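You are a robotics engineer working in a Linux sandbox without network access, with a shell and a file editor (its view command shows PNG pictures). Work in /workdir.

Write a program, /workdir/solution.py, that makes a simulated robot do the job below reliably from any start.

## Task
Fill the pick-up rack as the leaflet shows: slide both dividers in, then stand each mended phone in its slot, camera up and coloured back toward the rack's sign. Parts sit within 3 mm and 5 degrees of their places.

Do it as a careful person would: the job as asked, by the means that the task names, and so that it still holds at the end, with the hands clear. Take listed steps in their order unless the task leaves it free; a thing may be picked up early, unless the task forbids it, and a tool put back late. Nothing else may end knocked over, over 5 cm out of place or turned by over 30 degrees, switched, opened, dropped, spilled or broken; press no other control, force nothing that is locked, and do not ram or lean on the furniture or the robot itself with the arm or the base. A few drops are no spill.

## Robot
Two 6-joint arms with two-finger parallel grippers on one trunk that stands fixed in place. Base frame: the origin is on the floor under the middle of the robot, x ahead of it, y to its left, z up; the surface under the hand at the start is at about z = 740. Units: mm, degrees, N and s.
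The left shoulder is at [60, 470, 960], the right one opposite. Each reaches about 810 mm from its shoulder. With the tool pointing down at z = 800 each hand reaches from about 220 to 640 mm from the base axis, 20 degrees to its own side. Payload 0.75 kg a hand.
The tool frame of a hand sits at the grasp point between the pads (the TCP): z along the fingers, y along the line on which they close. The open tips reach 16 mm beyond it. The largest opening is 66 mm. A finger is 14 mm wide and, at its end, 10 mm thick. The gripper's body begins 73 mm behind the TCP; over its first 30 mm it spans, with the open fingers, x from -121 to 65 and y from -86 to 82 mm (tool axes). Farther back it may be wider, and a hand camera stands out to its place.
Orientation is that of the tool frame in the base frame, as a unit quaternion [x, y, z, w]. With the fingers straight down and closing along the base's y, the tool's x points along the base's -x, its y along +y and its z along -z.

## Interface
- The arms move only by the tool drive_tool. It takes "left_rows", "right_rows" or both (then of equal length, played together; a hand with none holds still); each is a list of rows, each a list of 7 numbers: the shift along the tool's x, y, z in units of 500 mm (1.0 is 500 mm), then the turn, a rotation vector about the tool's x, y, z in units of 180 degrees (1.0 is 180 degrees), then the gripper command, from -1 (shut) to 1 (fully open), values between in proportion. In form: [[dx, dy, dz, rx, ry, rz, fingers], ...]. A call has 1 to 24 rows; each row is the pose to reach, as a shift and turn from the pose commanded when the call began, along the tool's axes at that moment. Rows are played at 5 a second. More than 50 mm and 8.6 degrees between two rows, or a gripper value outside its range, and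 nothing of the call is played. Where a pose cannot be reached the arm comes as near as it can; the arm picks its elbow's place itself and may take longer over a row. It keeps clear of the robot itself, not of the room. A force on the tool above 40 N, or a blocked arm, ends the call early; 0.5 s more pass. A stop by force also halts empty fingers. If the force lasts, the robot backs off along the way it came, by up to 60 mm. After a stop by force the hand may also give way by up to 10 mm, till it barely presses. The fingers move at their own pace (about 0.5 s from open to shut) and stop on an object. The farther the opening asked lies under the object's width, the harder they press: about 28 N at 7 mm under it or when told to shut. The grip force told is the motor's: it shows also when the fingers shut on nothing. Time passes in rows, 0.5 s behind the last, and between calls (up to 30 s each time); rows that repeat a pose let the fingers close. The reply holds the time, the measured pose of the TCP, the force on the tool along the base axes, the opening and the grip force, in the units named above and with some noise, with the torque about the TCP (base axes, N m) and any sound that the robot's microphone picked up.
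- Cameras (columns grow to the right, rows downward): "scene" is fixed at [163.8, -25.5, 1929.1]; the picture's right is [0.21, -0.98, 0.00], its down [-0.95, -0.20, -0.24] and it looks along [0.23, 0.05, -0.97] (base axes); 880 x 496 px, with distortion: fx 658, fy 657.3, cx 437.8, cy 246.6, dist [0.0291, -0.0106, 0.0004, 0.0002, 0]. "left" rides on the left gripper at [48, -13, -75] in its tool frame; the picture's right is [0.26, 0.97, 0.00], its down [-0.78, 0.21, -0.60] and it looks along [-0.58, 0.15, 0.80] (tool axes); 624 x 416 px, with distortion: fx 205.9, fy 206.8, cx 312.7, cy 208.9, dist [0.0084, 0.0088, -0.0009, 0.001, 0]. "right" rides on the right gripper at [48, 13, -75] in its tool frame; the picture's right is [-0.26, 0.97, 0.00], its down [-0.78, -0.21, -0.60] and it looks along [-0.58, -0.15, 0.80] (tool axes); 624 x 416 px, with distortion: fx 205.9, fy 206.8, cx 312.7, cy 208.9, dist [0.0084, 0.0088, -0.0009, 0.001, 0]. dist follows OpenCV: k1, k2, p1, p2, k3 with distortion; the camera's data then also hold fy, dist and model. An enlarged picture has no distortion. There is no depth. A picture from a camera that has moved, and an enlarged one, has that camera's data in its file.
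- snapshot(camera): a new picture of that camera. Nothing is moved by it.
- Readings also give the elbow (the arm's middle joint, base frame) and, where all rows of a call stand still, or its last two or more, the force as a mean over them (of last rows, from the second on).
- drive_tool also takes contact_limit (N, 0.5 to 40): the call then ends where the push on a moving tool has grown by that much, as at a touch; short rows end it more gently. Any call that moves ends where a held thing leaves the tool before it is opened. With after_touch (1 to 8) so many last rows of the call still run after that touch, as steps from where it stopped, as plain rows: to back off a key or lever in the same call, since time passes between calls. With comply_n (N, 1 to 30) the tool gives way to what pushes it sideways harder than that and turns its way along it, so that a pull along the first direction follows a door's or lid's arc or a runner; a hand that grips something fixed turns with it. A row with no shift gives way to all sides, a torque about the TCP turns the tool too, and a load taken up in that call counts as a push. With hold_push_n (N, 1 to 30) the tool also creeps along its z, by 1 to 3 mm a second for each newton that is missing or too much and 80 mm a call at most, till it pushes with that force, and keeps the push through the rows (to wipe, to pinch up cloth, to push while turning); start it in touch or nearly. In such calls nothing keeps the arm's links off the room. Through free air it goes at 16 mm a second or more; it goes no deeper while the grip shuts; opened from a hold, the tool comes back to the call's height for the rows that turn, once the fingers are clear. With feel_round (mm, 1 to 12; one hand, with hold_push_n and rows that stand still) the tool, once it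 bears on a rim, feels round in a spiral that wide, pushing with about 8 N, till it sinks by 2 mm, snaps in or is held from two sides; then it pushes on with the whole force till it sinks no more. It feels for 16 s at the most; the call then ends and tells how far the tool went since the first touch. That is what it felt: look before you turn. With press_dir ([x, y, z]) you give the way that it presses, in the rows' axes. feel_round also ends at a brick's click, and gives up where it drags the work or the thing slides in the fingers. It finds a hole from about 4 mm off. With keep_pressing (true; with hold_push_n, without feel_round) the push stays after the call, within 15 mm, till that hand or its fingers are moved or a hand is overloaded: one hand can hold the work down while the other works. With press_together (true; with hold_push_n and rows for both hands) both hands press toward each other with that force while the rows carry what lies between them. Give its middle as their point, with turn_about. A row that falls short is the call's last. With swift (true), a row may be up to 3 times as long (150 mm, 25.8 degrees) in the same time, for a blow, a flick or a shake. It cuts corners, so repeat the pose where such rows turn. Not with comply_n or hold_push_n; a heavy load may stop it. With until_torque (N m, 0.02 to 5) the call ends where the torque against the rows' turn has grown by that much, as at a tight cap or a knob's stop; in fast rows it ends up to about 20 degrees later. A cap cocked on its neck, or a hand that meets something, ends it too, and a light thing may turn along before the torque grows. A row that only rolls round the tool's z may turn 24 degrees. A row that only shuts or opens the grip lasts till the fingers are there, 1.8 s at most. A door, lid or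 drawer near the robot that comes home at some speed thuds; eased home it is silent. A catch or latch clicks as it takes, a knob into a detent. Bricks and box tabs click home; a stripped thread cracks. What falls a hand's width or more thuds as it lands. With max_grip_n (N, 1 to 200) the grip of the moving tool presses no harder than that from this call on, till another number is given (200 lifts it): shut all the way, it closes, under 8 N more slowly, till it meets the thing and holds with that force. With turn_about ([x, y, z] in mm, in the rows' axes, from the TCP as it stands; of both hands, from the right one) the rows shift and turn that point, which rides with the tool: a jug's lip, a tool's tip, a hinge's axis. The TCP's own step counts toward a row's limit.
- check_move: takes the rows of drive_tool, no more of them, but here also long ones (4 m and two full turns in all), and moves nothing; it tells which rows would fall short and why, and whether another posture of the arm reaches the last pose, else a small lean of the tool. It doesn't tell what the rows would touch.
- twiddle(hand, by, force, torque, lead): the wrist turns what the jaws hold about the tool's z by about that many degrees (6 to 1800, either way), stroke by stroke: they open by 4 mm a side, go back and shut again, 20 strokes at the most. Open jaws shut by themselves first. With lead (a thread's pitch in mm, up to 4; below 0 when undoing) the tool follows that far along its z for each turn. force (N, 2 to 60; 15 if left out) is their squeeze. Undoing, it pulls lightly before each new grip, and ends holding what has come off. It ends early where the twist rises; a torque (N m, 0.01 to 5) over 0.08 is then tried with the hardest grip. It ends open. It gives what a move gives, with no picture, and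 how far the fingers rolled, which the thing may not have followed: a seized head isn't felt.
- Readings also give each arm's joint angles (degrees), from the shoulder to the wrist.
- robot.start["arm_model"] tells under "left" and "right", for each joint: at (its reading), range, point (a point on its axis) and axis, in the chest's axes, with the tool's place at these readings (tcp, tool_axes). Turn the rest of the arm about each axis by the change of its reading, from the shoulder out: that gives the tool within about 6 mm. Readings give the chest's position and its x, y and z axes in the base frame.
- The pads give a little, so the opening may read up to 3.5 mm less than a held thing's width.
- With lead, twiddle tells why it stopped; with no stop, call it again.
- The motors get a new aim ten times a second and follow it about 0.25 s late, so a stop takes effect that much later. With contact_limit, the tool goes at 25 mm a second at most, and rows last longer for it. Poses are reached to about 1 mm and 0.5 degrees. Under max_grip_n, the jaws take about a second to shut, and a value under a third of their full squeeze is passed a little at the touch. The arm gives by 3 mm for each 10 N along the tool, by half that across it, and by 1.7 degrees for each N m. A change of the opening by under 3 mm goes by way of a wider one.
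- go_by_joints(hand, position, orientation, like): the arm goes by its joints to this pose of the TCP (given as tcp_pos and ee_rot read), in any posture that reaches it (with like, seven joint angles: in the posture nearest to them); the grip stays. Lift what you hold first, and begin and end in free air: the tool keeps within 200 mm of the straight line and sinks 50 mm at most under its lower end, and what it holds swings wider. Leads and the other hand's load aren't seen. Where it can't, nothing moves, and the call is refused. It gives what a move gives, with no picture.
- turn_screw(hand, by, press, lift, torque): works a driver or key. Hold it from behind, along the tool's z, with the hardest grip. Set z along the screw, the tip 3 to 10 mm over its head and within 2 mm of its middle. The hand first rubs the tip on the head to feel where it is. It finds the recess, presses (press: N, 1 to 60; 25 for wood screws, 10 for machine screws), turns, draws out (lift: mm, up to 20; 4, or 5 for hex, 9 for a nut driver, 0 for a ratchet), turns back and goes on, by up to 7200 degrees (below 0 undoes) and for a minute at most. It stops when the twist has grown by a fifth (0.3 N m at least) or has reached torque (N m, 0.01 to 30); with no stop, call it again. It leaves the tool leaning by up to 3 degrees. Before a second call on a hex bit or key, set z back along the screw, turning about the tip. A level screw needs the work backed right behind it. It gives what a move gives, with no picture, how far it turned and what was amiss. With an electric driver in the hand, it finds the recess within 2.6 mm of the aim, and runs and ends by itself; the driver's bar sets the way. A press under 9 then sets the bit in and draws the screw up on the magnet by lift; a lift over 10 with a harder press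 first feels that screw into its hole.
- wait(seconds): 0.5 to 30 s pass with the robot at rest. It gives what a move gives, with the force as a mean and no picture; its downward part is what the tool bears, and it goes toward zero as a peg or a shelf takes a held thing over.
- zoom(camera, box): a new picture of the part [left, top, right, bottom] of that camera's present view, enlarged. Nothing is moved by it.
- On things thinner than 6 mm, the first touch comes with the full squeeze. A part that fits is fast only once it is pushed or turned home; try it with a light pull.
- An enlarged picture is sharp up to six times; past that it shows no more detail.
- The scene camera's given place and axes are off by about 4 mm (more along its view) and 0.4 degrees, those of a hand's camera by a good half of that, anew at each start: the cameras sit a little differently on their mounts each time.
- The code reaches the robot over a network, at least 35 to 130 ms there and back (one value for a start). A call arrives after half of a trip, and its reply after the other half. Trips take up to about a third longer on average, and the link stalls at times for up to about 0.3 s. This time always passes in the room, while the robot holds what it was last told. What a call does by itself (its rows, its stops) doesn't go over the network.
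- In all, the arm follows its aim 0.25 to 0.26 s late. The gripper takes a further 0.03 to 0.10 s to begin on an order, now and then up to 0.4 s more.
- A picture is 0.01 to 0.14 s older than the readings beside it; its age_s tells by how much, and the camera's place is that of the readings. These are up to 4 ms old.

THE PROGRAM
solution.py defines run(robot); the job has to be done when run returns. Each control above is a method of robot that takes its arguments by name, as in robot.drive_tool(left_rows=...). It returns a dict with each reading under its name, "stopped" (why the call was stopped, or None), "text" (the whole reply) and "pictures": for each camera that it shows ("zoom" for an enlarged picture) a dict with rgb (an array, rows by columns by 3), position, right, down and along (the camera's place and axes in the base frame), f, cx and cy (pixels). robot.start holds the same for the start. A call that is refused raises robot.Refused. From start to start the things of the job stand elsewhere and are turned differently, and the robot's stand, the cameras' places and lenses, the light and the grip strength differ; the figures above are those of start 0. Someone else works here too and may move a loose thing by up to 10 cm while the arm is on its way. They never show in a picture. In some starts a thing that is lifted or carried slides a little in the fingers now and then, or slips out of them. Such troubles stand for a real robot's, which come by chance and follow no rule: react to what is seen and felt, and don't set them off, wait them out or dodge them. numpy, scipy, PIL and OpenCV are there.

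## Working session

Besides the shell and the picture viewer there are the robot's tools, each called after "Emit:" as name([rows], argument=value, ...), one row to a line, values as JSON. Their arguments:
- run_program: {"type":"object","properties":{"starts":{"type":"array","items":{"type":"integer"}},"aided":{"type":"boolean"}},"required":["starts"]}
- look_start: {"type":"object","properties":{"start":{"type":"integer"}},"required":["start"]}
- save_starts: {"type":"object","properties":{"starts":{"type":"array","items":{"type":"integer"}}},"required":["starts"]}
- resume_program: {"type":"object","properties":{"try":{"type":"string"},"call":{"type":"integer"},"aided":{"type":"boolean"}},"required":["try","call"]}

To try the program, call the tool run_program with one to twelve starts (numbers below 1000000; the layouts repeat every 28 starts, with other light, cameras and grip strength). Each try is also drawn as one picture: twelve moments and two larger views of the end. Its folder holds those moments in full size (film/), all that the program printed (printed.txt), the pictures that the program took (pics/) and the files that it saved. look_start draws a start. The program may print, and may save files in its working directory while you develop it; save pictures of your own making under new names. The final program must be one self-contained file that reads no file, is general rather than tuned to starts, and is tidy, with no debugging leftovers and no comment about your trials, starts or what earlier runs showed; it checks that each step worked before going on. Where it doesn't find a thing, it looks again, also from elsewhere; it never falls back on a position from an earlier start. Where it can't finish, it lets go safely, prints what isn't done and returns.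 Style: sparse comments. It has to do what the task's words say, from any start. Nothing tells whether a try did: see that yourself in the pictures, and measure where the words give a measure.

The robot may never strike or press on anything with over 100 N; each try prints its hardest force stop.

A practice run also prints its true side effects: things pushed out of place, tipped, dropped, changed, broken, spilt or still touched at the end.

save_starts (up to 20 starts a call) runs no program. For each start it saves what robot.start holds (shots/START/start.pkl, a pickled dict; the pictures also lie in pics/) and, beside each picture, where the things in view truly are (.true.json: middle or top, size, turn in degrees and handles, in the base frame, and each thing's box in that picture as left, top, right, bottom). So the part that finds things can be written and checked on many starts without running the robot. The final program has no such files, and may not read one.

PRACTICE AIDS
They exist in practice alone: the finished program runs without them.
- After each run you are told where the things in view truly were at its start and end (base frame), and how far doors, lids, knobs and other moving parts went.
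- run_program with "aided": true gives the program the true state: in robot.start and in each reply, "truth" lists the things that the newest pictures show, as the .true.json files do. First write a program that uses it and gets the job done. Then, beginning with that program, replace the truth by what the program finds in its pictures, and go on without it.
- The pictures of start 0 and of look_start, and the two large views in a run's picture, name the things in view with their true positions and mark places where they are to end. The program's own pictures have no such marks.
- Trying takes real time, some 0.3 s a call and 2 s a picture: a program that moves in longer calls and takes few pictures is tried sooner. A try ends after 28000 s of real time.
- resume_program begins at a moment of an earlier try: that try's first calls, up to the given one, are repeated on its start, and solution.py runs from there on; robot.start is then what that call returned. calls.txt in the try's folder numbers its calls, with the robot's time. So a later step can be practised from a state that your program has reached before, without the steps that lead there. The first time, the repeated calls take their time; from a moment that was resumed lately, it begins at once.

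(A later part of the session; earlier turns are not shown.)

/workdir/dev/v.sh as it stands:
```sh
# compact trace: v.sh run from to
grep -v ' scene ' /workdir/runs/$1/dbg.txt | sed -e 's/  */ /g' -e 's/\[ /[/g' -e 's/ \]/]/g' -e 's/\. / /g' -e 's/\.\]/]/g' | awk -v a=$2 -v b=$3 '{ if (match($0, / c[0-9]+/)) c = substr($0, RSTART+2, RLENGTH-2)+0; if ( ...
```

```bash
cd /workdir/dev; sh v.sh 016_start1 345 360 160 | cut -c1-160; echo; sh v.sh 016_start5 574 593 160; echo; sh v.sh 016_start10 632 647 160; echo;  sh v.sh 016_start9 428 441 160
```

```text
 line c345 right off [-2.1 1 0.7 -0.2 -0.1 -0.2] F [3.6 2.4 5.4] w 8.2 foot [-2.3 -1.5 32.1]
 line c346 right off [-1.9 0.4 -0.7 0.1 -0.1 -0.1] F [3.3 2.3 5] w 8.2 foot [-2.1 -0.2 6.5]
 > seat 346 t 437.6 blue phone
 f229 c347 right blue phone q 0.20 col 2.9 d [0.6 0.3 -1.7 0.6 -0.2 -0] err [-2.3 5 2.4] yaw 0.1 (tilt 89/90)
 f230 c347 right blue phone q 0.34 col 3.1 d [3.9 6.7 -0.6 1.2 -0.6 4] err [-1.8 1.5 8.8] yaw -0.4 (tilt 88/90)
 f231 c348 right blue phone q 0.16 col 5.1 d [-8.5 1.7 2 -0.3 0.3 -1.7] err [9.3 -27.5 26.6] yaw 2.2 (tilt 90/90)
 f232 c348 right blue phone q 0.21 col 5.1 d [-9.3 -0.2 1.5 -0.1 0.1 -1.3] err [7.2 -21.9 14] yaw 0.5 (tilt 90/90)
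 f233 c348 right blue phone q 0.24 col 5.2 d [-2.9 -12.7 1.3 0.2 0 7] err [8.2 -23.4 0.4] yaw 0.3 (tilt 90/90)
 f234 c348 right blue phone q 0.34 col 2.9 d [-6 4.9 -0.1 -0.1 -0 -10.1] err [-1.5 -0.5 7.9] yaw 0.3 (tilt 90/90)
 f235 c348 right blue phone q 0.36 col 3.1 d [4.9 2 0.1 0.1 -0.2 5.3] err [-2 0.3 5.1] yaw 0.1 (tilt 90/90)
 f236 c348 right blue phone q 0.31 col 4.5 d [12.3 -6.8 0.5 0.5 -0.1 10.1] err [-6.1 8.1 -5.1] yaw 0.2 (tilt 89/90)
 f237 c348 right blue phone q 0.19 col 2.9 d [13.8 1.2 0.2 -0.1 -0.2 19.6] err [-10 16.6 4.3] yaw 0.1 (tilt 90/90)
 f238 c348 right blue phone q 0.28 col 3.8 d [23 3.1 1 0.3 0.4 9.8] err [-13.2 21.3 4.1] yaw 1.2 (tilt 89/90)
 f239 c348 right blue phone q 0.47 col 1.2 d [5.2 7.1 -0.1 0.1 -0.1 -1.8] err [-17.1 31.5 31.2] yaw 2.5 (tilt 90/90)
 f240 c349 right rack q 0.66 d [-0.2 1.2 0.6 0.5 0.1 -0] err [0.2 0.7 5] yaw 0.1 (tilt 1/0)
 MOVED c351 white mended phone [517.0, -165.0, 846.0] -64.0 -> [517.0, -160.0, 849.0] -64.0 tilt 89
 STOPPED 351 stopped in row 17 (right hand): the force on the tool passed its limit at 40 N (the readings are from after the stop); the commanded pose is now th
 line c351 right off [43.8 -3.9 -20.3 1.4 -1.2 3.1] F [15.5 18.8 0.1] w 9.0 foot [-19.5 9.6 49.7]
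 line c352 right off [43.9 -4.2 -20.6 1.9 -0.3 3.4] F [-12.7 3.2 31.7] w 9.1 foot [-18.5 10.5 50.1]
 line c353 right off [33.5 -3.9 -21.4 2.4 0.1 3.7] F [5.2 20.2 24.1] w 9.0 foot [-19.2 11 51]
 STOPPED 354 stopped in row 4 (right hand): the force on the tool passed its limit at 40 N (the readings are from after the stop); the commanded pose is now the
 line c354 right off [45.1 -4.2 -23.1 2.5 0.3 3.2] F [-3.3 -3.2 0.7] w 9.0 foot [-20 10.5 51.6]
 STOPPED 355 stopped in row 4 (right hand): the force on the tool passed its limit at 40 N (the readings are from after the stop); the commanded pose is now the
 line c355 right off [45.5 -6.1 -22.4 2.1 0.2 3] F [4.3 5 1.6] w 9.1 foot [-19.3 11.9 51.9]
 MOVED c356 white mended phone [517.0, -160.0, 849.0] -64.0 -> [515.0, -161.0, 846.0] -63.0 tilt 91
 line c356 right off [36.8 -6.9 -22.7 2.5 0.7 3.3] F [-4.4 7.9 24.9] w 9.1 foot [-19.3 13.5 54.4]
 line c357 right off [47.3 -7.2 -23.3 2.5 1 3.2] F [0 13.4 31.7] w 9.1 foot [-18.9 13.6 54]
 STOPPED 358 stopped in row 6 (right hand): the force on the tool passed its limit at 40 N (the readings are from after the stop); the commanded pose is now the
 line c358 right off [48.5 -7.6 -24.6 2.6 1.1 2.8] F [-3.8 -3.9 2.8] w 9.1 foot [-19.9 13.3 55.4]
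 STOPPED 359 stopped in row 13 (right hand): the force on the tool passed its limit at 42 N (the readings are from after the stop); the commanded pose is now th
 line c359 right off [56.4 -6.4 -25.4 2.8 1.5 3.4] F [-7.5 -8.2 2.5] w 9.1 foot [-19.8 13.2 56]
 f241 c360 right blue phone q 0.11 col 0.7 d [-0.5 -0 -1.5 0.2 -0 -0.1] err [-0.5 9.3 19.5] yaw -0.3 (tilt 86/88)
 f242 c360 right blue phone q 0.31 col 0.7 d [-16.9 -11.4 -1.4 0.8 -0.1 -16.4] err [-7.6 23.8 7.6] yaw 0.9 (tilt 85/88)

 grip c574 left 66.0 w 66.2 0.0
 line c575 left off [-3.7 1.5 -3.1 -0.1 -0.4 -0.4] F [8.6 -18.6 -2.6] w 66.2
 f355 c576 right yellow phone q 0.88 col 0.9 d [0.5 1.3 -0.2 0.1 -0 0.6] err [-0.7 1 -2.5] yaw -0.3 (tilt 53/53)
 f356 c576 right yellow phone q 0.87 col 0.7 d [0.2 2.2 -0.4 0.1 -0.1 0.6] err [-0.3 0.4 -1.9] yaw -0.3 (tilt 53/53)
 > insert 576 t 733.9 yellow phone
 go c576-578 left at [290 700 1030] q [46 -6 103 -1 83 3] off [0.4 -2.2 4.3 2 0.4 0.3] w 66.2
 go c578-579 right at [440.7 -355.8 949.4] q [17 11 98 0 72 75] off [-0.6 -0.1 0.8 0.1 0.2 -0.1] w 7.7
 f357 c580 right yellow phone q 0.82 col 0.6 d [0.5 0.2 -0.2 0.3 -0.3 0.6] err [0.2 -0.8 -3.8] yaw 0.0 (tilt 90/90)
 f358 c580 right yellow phone q 0.84 col 0.7 d [0.2 2.2 -0.5 0.2 -0.3 0.7] err [0.3 -0.4 -1.8] yaw 0.0 (tilt 90/90)
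 f359 c581 right rack q 0.50 d [2 -0.5 1.7 0.7 -0.1 -0.1] err [-1.9 -2 5.1] yaw 0.1 (tilt 0/0)
 f360 c581 right rack q 0.54 d [2.1 0.6 2.9 1.7 -0.2 -0] err [-1.7 -1.9 6.3] yaw 0.2 (tilt 1/0)
 line c582 right off [2 -0.6 -0.3 0.3 0.1 0.1] F [2.3 2 5.6] w 7.7 foot [-2.2 -1.2 64.7]
 line c583 right off [-1.7 -1.5 -0.3 0.3 0 0.1] F [2 0.9 6.7] w 7.7 foot [1.7 -2.1 48.6]
 line c584 right off [-0.4 -1 -0.6 0.1 -0.1 -0.1] F [2.3 0.2 5.8] w 7.7 foot [0.5 -1.2 40.9]
 line c585 right off [2.5 1 -0 -0.1 0.5 0.1] F [3 0.1 4] w 7.7 foot [-3.5 1.2 6.1]
 > seat 585 t 750.6 yellow phone
 f361 c586 right yellow phone q 0.80 col 0.7 d [0.5 0.3 -0.3 0.4 -0.3 0.6] err [0.9 -0.8 -2.9] yaw -0.1 (tilt 90/90)
 f362 c586 right yellow phone q 0.81 col 0.7 d [0.2 2.3 -0.5 0.3 -0.3 0.6] err [0.9 -0.4 -0.8] yaw -0.0 (tilt 90/90)
 f363 c587 right rack q 0.50 d [-0.1 0.7 -0.7 0.6 -0.2 0.1] err [-1.9 -1.7 4.4] yaw 0.2 (tilt 1/0)
 f364 c587 right rack q 0.48 d [-0.3 0.6 -1.1 0.3 -0.1 0.2] err [-1.8 -1.5 4] yaw 0.3 (tilt 1/0)
 line c588 right off [0.8 1.3 -2.1 -0.4 0.1 0.1] F [15.4 4.1 -4.5] w 7.7 foot [-1 2 7.1]
 line c589 right off [0 0.5 0.2 -0.2 -0.1 -0] F [2.4 -0.1 5.4] w 7.7 foot [0.1 0.9 4.8]
 line c590 right off [0.1 0.3 0.8 -0.2 -0.1 0] F [2.7 0 6] w 7.7 foot [0.1 0.6 -3.3]
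 f365 c591 right yellow phone q 0.81 col 0.7 d [0.6 0.2 -0.3 0.4 -0.3 0.6] err [0.7 -0.4 -3.6] yaw 0.1 (tilt 89/91)
 f366 c591 right yellow phone q 0.82 col 0.7 d [0.3 2 -0.6 0.4 -0.2 0.7] err [0.8 -0.1 -1.8] yaw 0.2 (tilt 89/91)
 f367 c592 right rack q 0.44 d [-0.1 0.1 -0.8 0.3 0 -0] err [-2.1 -1.7 3.6] yaw 0.2 (tilt 1/0)
 f368 c592 right rack q 0.47 d [-0.5 0.5 -1 0.6 0.3 0.2] err [-2 -1.5 3.5] yaw 0.4 (tilt 1/0)
Trying again: the rack is not where it was.
 > recover 592 t 754.0
 MOVED c593 pick-up rack [474.0, -331.0, 788.0] -56.0 -> [464.0, -277.0, 788.0] -66.0 tilt 0
 MOVED c593 white mended phone [459.0, -240.0, 847.0] -56.0 -> [470.0, -184.0, 847.0] -66.0 tilt 85
 MOVED c593 blue mended phone [507.0, -309.0, 846.0] -57.0 -> [502.0, -261.0, 846.0] -66.0 tilt 90
 MOVED c593 orange mended phone [550.0, -378.0, 848.0] -56.0 -> [535.0, -336.0, 846.0] -66.0 tilt 90
 MOVED c593 green mended phone [426.0, -261.0, 831.0] -57.0 -> [431.0, -205.0, 829.0] -65.0 tilt 91
 MOVED c593 pink mended phone [473.0, -332.0, 829.0] -56.0 -> [463.0, -278.0, 828.0] -66.0 tilt 90
 MOVED c593 black mended phone [519.0, -403.0, 829.0] -57.0 -> [499.0, -357.0, 828.0] -66.0 tilt 90
 MOVED c593 purple mended phone [484.0, -423.0, 810.0] -57.0 -> [460.0, -370.0, 810.0] -66.0 tilt 90
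 go c592-593 right at [359 -137.6 995.7] q [48 18 78 0 83 75] off [2.6 1.9 4.5 0 -0 0] w 7.7
 > search 600 t 757.9 rack
Trying again: the rack is not to be seen.
 > recover 600 t 757.9
 > search 607 t 757.9 rack
Trying again: the rack is not to be seen.
 > recover 607 t 757.9
 > search 614 t 757.9 rack
Trying again: the rack is not to be seen.
 > recover 614 t 757.9
 > search 621 t 757.9 rack
Trying again: the rack is not to be seen.
 > recover 621 t 757.9
 > search 628 t 757.9 rack
Leaving it for later: the rack is not to be seen.
 > put_back 628 t 757.9 right

 f457 c632 right yellow phone q 0.85 col 0.1 d [0.7 0.6 -0.6 0.5 -0 0.1] err [1.5 1.5 -3.2] yaw -0.4 (tilt 90/90)
 f458 c632 right yellow phone q 0.87 col 0.4 d [0.3 2.7 -1 0.4 0.1 0.1] err [1.4 2 -1.1] yaw -0.3 (tilt 90/90)
 f459 c633 right rack q 0.45 d [2.5 -0.2 1.3 0.4 -0.2 -0.2] err [0.9 -1.3 4.2] yaw -0.5 (tilt 0/0)
 f460 c633 right rack q 0.47 d [2.3 0.1 2.4 0.8 -1 -0.2] err [0.2 -1 5.2] yaw -0.5 (tilt 1/0)
 line c634 right off [1.5 1.7 -0.6 -0 0.2 -0.1] F [1.4 0.6 5.3] w 8.2 foot [-1.9 1.7 64.9]
 line c635 right off [0.5 1.4 -0.6 -0.1 0 -0] F [2.5 2 4.8] w 8.2 foot [-0.6 1.7 64.9]
 line c636 right off [0.6 -0.8 -0.1 0.2 0.3 -0.1] F [-0.1 1.2 -9.7] w 8.2 foot [-1.3 -1.2 75.4]
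 line c637 right off [-2.5 0.4 -1.1 0 -0.3 -0] F [3.5 0.4 5.3] w 8.2 foot [3.1 0.4 65.4]
 line c638 right off [0.9 0.7 0.7 -0.2 0.1 0.1] F [2.7 0.5 5.3] w 8.2 foot [-1 1.1 47.6]
 line c639 right off [0.4 0.2 -0.7 -0.1 -0 0] F [2.4 0.3 5.3] w 8.2 foot [-0.4 0.3 41]
 line c640 right off [-0 0.1 -1.6 -0.1 -0.1 0.1] F [4 1.1 5.4] w 8.2 foot [0.3 0.2 7.6]
 > seat 640 t 837.7 yellow phone
 f461 c641 right yellow phone q 0.81 col 0.3 d [0.7 0.6 -0.6 0.5 -0.1 0] err [1.3 1 -2.2] yaw 0.3 (tilt 90/90)
 f462 c641 right yellow phone q 0.85 col 0.3 d [0.4 2.7 -1.1 0.4 0.1 0.1] err [1.2 1.6 -0.2] yaw 0.5 (tilt 90/90)
 f463 c642 right rack q 0.47 d [-1.1 0.3 -0 0.4 -0.4 0.1] err [-0.5 -0.8 4.1] yaw -0.4 (tilt 1/0)
 f464 c642 right rack q 0.46 d [-1.9 0.6 -0.6 0.4 0.1 0.4] err [-0.7 -0.4 3.6] yaw -0.0 (tilt 1/0)
 line c643 right off [0.1 -0 -0.7 -0.2 -0.1 0.3] F [17.1 4 -3.7] w 8.2 foot [0.1 0.4 5.7]
 line c644 right off [0.4 -0.1 -1.8 -0.1 -0.3 0] F [3.1 2.4 5.6] w 8.2 foot [0.1 0.2 -0.7]
 f465 c645 right yellow phone q 0.78 col 0.3 d [0.7 0.6 -0.7 0.6 -0.1 0.1] err [1.3 1.5 -2] yaw -0.5 (tilt 89/90)
 f466 c645 right yellow phone q 0.83 col 0.3 d [0.4 2.6 -1.1 0.5 0.1 0.2] err [1.3 2.1 0.1] yaw -0.2 (tilt 89/90)
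 f467 c646 right rack q 0.40 d [-0.2 -0 -0.3 0.2 0 -0.1] err [-0.8 -0.9 3.8] yaw -0.5 (tilt 1/0)
 f468 c646 right rack q 0.39 d [0 0.1 -0.1 0.4 -0.1 -0] err [-0.6 -1 4] yaw -0.4 (tilt 1/0)
Trying again: the rack is not where it was.
 > recover 646 t 840.6
 MOVED c647 pick-up rack [494.0, -357.0, 788.0] -24.0 -> [502.0, -214.0, 788.0] -34.0 tilt 0
 MOVED c647 white mended phone [432.0, -288.0, 847.0] -24.0 -> [454.0, -134.0, 847.0] -34.0 tilt 89
 MOVED c647 blue mended phone [510.0, -321.0, 846.0] -23.0 -> [524.0, -182.0, 847.0] -34.0 tilt 91
 MOVED c647 orange mended phone [587.0, -354.0, 846.0] -24.0 -> [595.0, -227.0, 846.0] -34.0 tilt 90
 MOVED c647 green mended phone [415.0, -325.0, 828.0] -24.0 -> [423.0, -157.0, 836.0] -31.0 tilt 86
 MOVED c647 pink mended phone [493.0, -358.0, 829.0] -24.0 -> [501.0, -215.0, 828.0] -34.0 tilt 90
 MOVED c647 black mended phone [570.0, -391.0, 829.0] -24.0 -> [571.0, -260.0, 828.0] -34.0 tilt 90
 MOVED c647 purple mended phone [554.0, -428.0, 813.0] -23.0 -> [548.0, -295.0, 810.0] -34.0 tilt 90
 MOVED c647 divider stand [340.0, -186.0, 752.0] -105.0 -> [331.0, -173.0, 752.0] -104.0 tilt 0
 go c646-647 right at [358.6 -136.3 995.4] q [48 18 79 -0 84 31] off [1.2 -5.3 2 0.6 0.2 0.7] w 8.2
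 > search 658 t 845.5 rack
Trying again: the rack is not to be seen.
 > recover 658 t 845.5
 > search 669 t 845.5 rack
Trying again: the rack is not to be seen.
 > recover 669 t 845.5
 > search 680 t 845.5 rack
Trying again: the rack is not to be seen.
 > recover 680 t 845.5
 > search 691 t 845.5 rack
Trying again: the rack is not to be seen.
 > recover 691 t 845.5
 > search 702 t 845.5 rack
Leaving it for later: the rack is not to be seen.
 > put_back 702 t 845.5 right

 f300 c428 right rack q 0.57 d [3.3 0.5 -3 1.4 -0.7 0.2] err [2.8 -0.2 4.2] yaw -0.0 (tilt 0/0)
 f301 c428 right rack q 0.50 d [3.7 0.3 -2.7 1.3 -1.1 0.2] err [2.8 -0.4 4.5] yaw -0.1 (tilt 1/0)
 line c429 right off [3.4 1.9 -0.2 -0.3 0.5 -0.1] F [1.7 1.4 6.3] w 8.1 foot [-4.5 2.6 64.4]
 line c430 right off [-0.4 -1.4 0.8 0.1 -0.1 -0] F [4.1 2.3 5.8] w 8.1 foot [0.5 -1.6 63.4]
 line c431 right off [1.4 -1.6 2.1 -0 0.3 0.1] F [1.8 -0.3 -11.7] w 8.1 foot [-1.9 -1.6 73.1]
 line c432 right off [-0.6 -0.1 -1.4 -0.2 -0.3 0.1] F [2.5 0.2 6] w 8.1 foot [1.2 0.3 65.6]
 line c433 right off [0.8 0.4 0.8 0.1 -0.1 -0.1] F [1.8 -1.5 5.3] w 8.1 foot [-0.7 0.1 47.4]
 line c434 right off [0.5 0.9 -0.3 0 -0.1 0] F [1.7 1.2 6.5] w 8.1 foot [-0.3 0.8 40.5]
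 line c435 right off [1.3 0.4 -0.3 0.1 -0 -0] F [2.3 0.7 4.9] w 8.1 foot [-1.2 0.2 6.3]
 > seat 435 t 526.0 pink phone
 f302 c436 right pink phone q 0.75 col 0.7 d [1.6 0.3 -1 0.1 0.1 0.3] err [3.1 -0.8 0.5] yaw 0.1 (tilt 90/89)
 f303 c436 right pink phone q 0.75 col 0.9 d [1.4 1.9 -1.2 -0 0.1 0.3] err [3 -0.5 2.1] yaw 0.2 (tilt 89/89)
 f304 c437 right rack q 0.46 d [-0.6 0 0.8 1.2 0.3 -0.2] err [1.9 -0.8 4.9] yaw -0.2 (tilt 1/0)
 f305 c437 right rack q 0.46 d [-0.3 0.5 1.3 1.7 0.1 -0.2] err [2.1 -0.8 5.5] yaw -0.2 (tilt 1/0)
 line c438 right off [0.8 0.2 1.3 0.2 0 0] F [5.5 1.8 9.2] w 8.1 foot [-0.9 -0.1 -3.8]
 f306 c439 right pink phone q 0.74 col 0.8 d [1.6 0.5 -1 0 0.1 0.3] err [3.9 -0.6 0.3] yaw 0.7 (tilt 89/91)
 f307 c439 right pink phone q 0.73 col 0.6 d [1.8 -2.2 -0.1 0 0.1 -0.1] err [3.5 -1.4 -2.4] yaw 0.8 (tilt 89/91)
 f308 c440 right rack q 0.44 d [-0.7 0 -0.7 0.4 0.4 0] err [1.5 -0.8 4.2] yaw -0.2 (tilt 1/0)
 f309 c440 right rack q 0.42 d [-3.8 -0 -0.5 0.3 0.1 0] err [-1 1.4 4.4] yaw -0.2 (tilt 1/0)
Trying again: the rack is not where it was.
 > recover 440 t 528.4
 MOVED c441 pick-up rack [391.0, -397.0, 788.0] -41.0 -> [477.0, -266.0, 809.0] -23.0 tilt 28
 MOVED c441 white mended phone [354.0, -312.0, 849.0] -41.0 -> [416.0, -169.0, 840.0] -22.0 tilt 57
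 MOVED c441 blue mended phone [418.0, -367.0, 846.0] -41.0 -> [502.0, -205.0, 840.0] -23.0 tilt 57
 MOVED c441 orange mended phone [479.0, -422.0, 847.0] -42.0 -> [579.0, -238.0, 840.0] -23.0 tilt 61
 MOVED c441 divider stand [357.0, -181.0, 752.0] -78.0 -> [347.0, -156.0, 752.0] -70.0 tilt 0
 go c440-441 right at [363 -136.2 995.8] q [48 18 78 -1 84 56] off [-1.7 -2 2.3 1 -0.5 0.3] w 8.2
 > search 453 t 533.1 rack
Trying again: the rack is not to be seen.
 > recover 453 t 533.1
 > search 468 t 533.1 rack
Trying again: the rack is not to be seen.
 > recover 468 t 533.1
 > search 480 t 533.1 rack
Trying again: the rack is not to be seen.
 > recover 480 t 533.1
 > search 495 t 533.1 rack
Trying again: the rack is not to be seen.
 > recover 495 t 533.1
 > search 507 t 533.1 rack
Leaving it for later: the rack is not to be seen.
 > put_back 507 t 533.1 right
Not parked: no way to lay the pink phone down.
 > pick 507 t 533.1 green phone
Traceback (most recent call last):
 File "solution.py", line 1988, in run
 try: (experiment if 'experiment' in globals() else _run)(Spy(robot))
 ~~~~~~~~~~~~~~~~~~~~~~~~~~~~~~~~~~~~~~~~~~~~~~~~~~~^^^^^^^^^^^^
 File "solution.py", line 1879, in run
 job.work()
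 ~~~~~~~~^^
 File "solution.py", line 1853, in work
 self.persist(self.place, thing)
 ~~~~~~~~~~~~^^^^^^^^^^^^^^^^^^^
 File "solution.py", line 1813, in persist
 return step(*things)
 File "solution.py", line 1787, in place
 self.pick(thing)
 ~~~~~~~~~^^^^^^^
 File "solution.py", line 1957, in g
 r = f(s, *a, **k)
 File "solution.py", line 1625, in pick
 arm, grasp = self.choose_grasp(thing, keep)
 ~~~~~~~~~~~~~~~~~^^^^^^^^^^^^^
 File "solution.py", line 1570, in choose_grasp
 to_go = None if divider else costs_to_go(self.final_costs(thing, FINALS))
 ~~~~~~~~~~~~~~~~^^^^^^^^^^^^^^^
 File "solution.py", line 1558, in final_costs
 seated = self.rack.pose @ thing.place @ np.array([grasp.G for grasp in grasps])
 ~~~~~~~~~~~~~~~^~~~~~~~~~~~~
ValueError: matmul: Input operand 0 does not have enough dimensions (has 0, gufunc core with signature (n?,k),(k,m?)->(n?,m?) requires 1)
```

```bash
cd /workdir/dev; wc -l p[0-9]_*.py; cat p1_geom.py p2_things.py
```

```text
  153 p1_geom.py
   51 p2_things.py
   76 p3_arm.py
  290 p4_vision.py
   92 p5_scene.py
  266 p6_control.py
  181 p7_plan.py
  226 p8_bench.py
  549 p9_job.py
 1884 total
from collections import namedtuple
from functools import cached_property, lru_cache
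from itertools import product
from types import SimpleNamespace

import cv2
import numpy as np
from scipy.fft import irfft2, next_fast_len, rfft2
from scipy.linalg import block_diag
from scipy.ndimage import gaussian_filter1d, maximum_filter1d
from scipy.sparse.csgraph import dijkstra
from scipy.spatial import ConvexHull
from scipy.spatial.transform import Rotation

# ---------------------------------------------------------------- poses


def rot(vector):
    return cv2.Rodrigues(np.radians(np.asarray(vector, float)))[0]


def rx(angle):
    return rot([angle, 0, 0])


def ry(angle):
    return rot([0, angle, 0])


def rz(angle):
    return rot([0, 0, angle])


def rotvec(R):
    return np.degrees(Rotation.from_matrix(R[..., :3, :3]).as_rotvec())


def pose(R=None, p=(0, 0, 0)):
    T = np.eye(4)
    if R is not None:
        T[:3, :3] = R
    T[:3, 3] = p
    return T


def shift(x=0.0, y=0.0, z=0.0):
    return pose(None, (x, y, z))


def inv(T):
    return np.linalg.inv(T)


def apply(T, points):
    moved = np.asarray(points, float) @ T[..., :3, :3].swapaxes(-1, -2)
    return moved + (T[:3, 3] if T.ndim == 2 else T[..., None, :3, 3])


def twist(d):
    return pose(rot(d[3:]), d[:3])


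def untwist(T):
    return np.concatenate([T[..., :3, 3], rotvec(T)], -1)


def apart(A, B):
    return np.linalg.norm(A[:3, 3] - B[:3, 3]), np.linalg.norm(rotvec(A[:3, :3].T @ B[:3, :3]))


def between(A, B, share):
    turn = rot(share * rotvec(A[:3, :3].T @ B[:3, :3]))
    return pose(A[:3, :3] @ turn, A[:3, 3] + share * (B[:3, 3] - A[:3, 3]))


def heading(T):
    return np.degrees(np.arctan2(T[1, 0], T[0, 0]))


def unit(v):
    return v / (np.linalg.norm(v, axis=-1, keepdims=True) + 1e-12)


def wrap(angle):
    return (angle + 180) % 360 - 180


# ---------------------------------------------------------------- solids


def box(x0, x1, y0, y1, z0, z1):
    return np.array([(x, y, z) for x in (x0, x1) for y in (y0, y1) for z in (z0, z1)], float)


def prism(outline, x0, x1):
    return np.array([(x, y, z) for x in (x0, x1) for y, z in outline], float)


def lattice(corners, spacing):
    """Points all through a box-like piece."""
    points = corners.reshape(2, 2, 2, 3)
    for axis, step in enumerate(np.broadcast_to(spacing, 3)):
        a, b = np.split(points, 2, axis)
        count = int(np.linalg.norm(b - a, axis=-1).max() / step) + 2
        points = np.concatenate([a + share * (b - a) for share in np.linspace(0, 1, count)], axis)
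    return points.reshape(-1, 3)


class Solid:
    """A union of convex pieces, each given by its corners."""

    def __init__(self, corners):
        self.corners = list(corners)
        self.points = np.vstack(corners)
        self.hulls = [ConvexHull(piece) for piece in corners]
        self.pieces = [h.equations[np.unique(h.equations.round(4) + 0.0, axis=0, return_index=True)[1]]
                       for h in self.hulls]
        self.planes = np.vstack(self.pieces)
        self.first = np.cumsum([0] + [len(p) for p in self.pieces])

    @cached_property
    def edges(self):
        """For each edge its ends, the normals of its two faces and the middle of its piece."""
        return np.array([np.vstack([h.points[np.delete(ends, k)], h.equations[[i, j], :3], h.points.mean(0)])
                         for h in self.hulls for i, ends in enumerate(h.simplices)
                         for k, j in enumerate(h.neighbors[i])
                         if j > i and h.equations[i, :3] @ h.equations[j, :3] < 0.99])

    def cast(self, origin, rays):
        """Distance factor and plane number of the first hit of each ray (inf and -1 for none)."""
        rays = np.ascontiguousarray(rays.T, np.float32)
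        best = np.full(rays.shape[1], np.inf, np.float32)
        face = np.full(rays.shape[1], -1)
        for planes, first in zip(self.pieces, self.first):
            height = (planes[:, :3] @ origin + planes[:, 3]).astype(np.float32)
            front = np.flatnonzero(height > 0)
            if not len(front):
                continue
            rate = (-planes[:, :3].T / np.where(abs(height) < 1e-6, -1e-6, height)).T.astype(np.float32) @ rays
            enter = rate[front].min(0)
            hit = np.flatnonzero((enter > np.maximum(rate[height <= 0].max(0), 1e-9)) & (enter > 1 / best))
            best[hit] = 1 / enter[hit]
            face[hit] = first + front[rate[front][:, hit].argmin(0)]
        return best, face

    def distance(self, points):
        """Signed distance, on the short side outside corners."""
        flat = np.ascontiguousarray(points.reshape(-1, 3).T, np.float32)
        nearest = np.full(flat.shape[1], np.inf, np.float32)
        for planes in self.pieces:
            planes = planes.astype(np.float32)
            np.minimum(nearest, (planes[:, :3] @ flat + planes[:, 3:]).max(0), out=nearest)
        return nearest.reshape(points.shape[:-1])


# ---------------------------------------------------------------- the things

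TABLE = 740.0
LEAFLET = (("white", "blue", "orange"), ("green", "pink", "black"), ("red", "yellow", "purple"))
COLOURS = {
    "white": (227, 222, 210), "blue": (66, 108, 198), "orange": (250, 148, 72),
    "green": (72, 150, 90), "pink": (220, 150, 175), "black": (56, 55, 54),
    "red": (202, 55, 61), "yellow": (246, 224, 76), "purple": (118, 74, 168),
    "divider": (128, 84, 52), "finger": (30, 30, 30), "rack": (190, 186, 118), "table": (95, 130, 104),
    "printer": (64, 71, 72),
}
SLOT_X, SLOT_Y, GROOVE_X = (-83.4, 0.0, 83.4), (40.0, 0.0, -40.0), 41.7
STEPS, SLOT_FLOORS, GROOVE_FLOOR = (93.0, 82.2, 64.3, 46.3), (44.0, 26.0, 8.0), 8.0


def rack_solid():
    """Origin on the table under its middle; y points from the sign to the back."""
    foot, wide = 3.5, 58.3
    end = [(-wide, foot), (-wide, 50.1), (40.1, 97), (wide, 97), (wide, foot)]
    pieces = [prism(end, -129, -122.7), prism(end, 122.7, 129), box(-128, 128, -57, 57, foot, 8),
              box(-128, 128, -wide + 0.01, -54.9, foot, STEPS[3] - 2.7),
              box(-128, 128, 54.9, wide - 0.01, foot, STEPS[0] - 2.7)]
    for a, b in (-122.7, -44), (-39.4, 39.4), (44, 122.7):
        for (c, d), top in zip(((46.1, wide), (6.1, 33.9), (-33.9, -6.1), (-wide, -46.1)), STEPS):
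            pieces.append(np.vstack([box(a, b, c, d, foot, top - 2.7),
                                     box(a + 1.25, b - 1.25, c + 2.25, d - 2.25, top - 1, top)]))
    return Solid(pieces)


def phone_solid(wide=29.4, long=62.5, thick=3.5, radius=8.8):
    """Origin in its middle; y points to the camera end, z out of the coloured back."""
    arc = np.radians(np.linspace(0, 90, 5))
    return Solid([np.array([(sx * (wide + radius * (np.cos(a) - 1)), sy * (long + radius * (np.sin(a) - 1)), z)
                            for a in arc for sx in (-1, 1) for sy in (-1, 1) for z in (-thick, thick)])])


def divider_solid(low=56.6, knee=24.0, long=52.5, high=104.0):
    """Origin in the middle of its foot; y points to the high end."""
    outline = [(-long, 0), (-long, low), (knee, high), (long - 6, high), (long, high - 6), (long, 0)]
    return Solid([prism(outline, -1.5, 1.5)])


def fingers_solid(opening, grow=0.0, tip=(-1.5, 8.45, 0, 2, 16.2), root=(-22.3, 20.9, 5.45, 27.9, -45)):
    levels = [tip[:4] + (tip[4] + grow,), root, root[:4] + (-70,)]
    return Solid([np.array([(x, side * (opening / 2 + y), z) for x0, x1, y0, y1, z in levels
                            for x in (x0 - grow, x1 + grow) for y in (y0 - grow, y1 + grow)]) for side in (-1, 1)])


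RACK, PHONE, DIVIDER = rack_solid(), phone_solid(), divider_solid()
```

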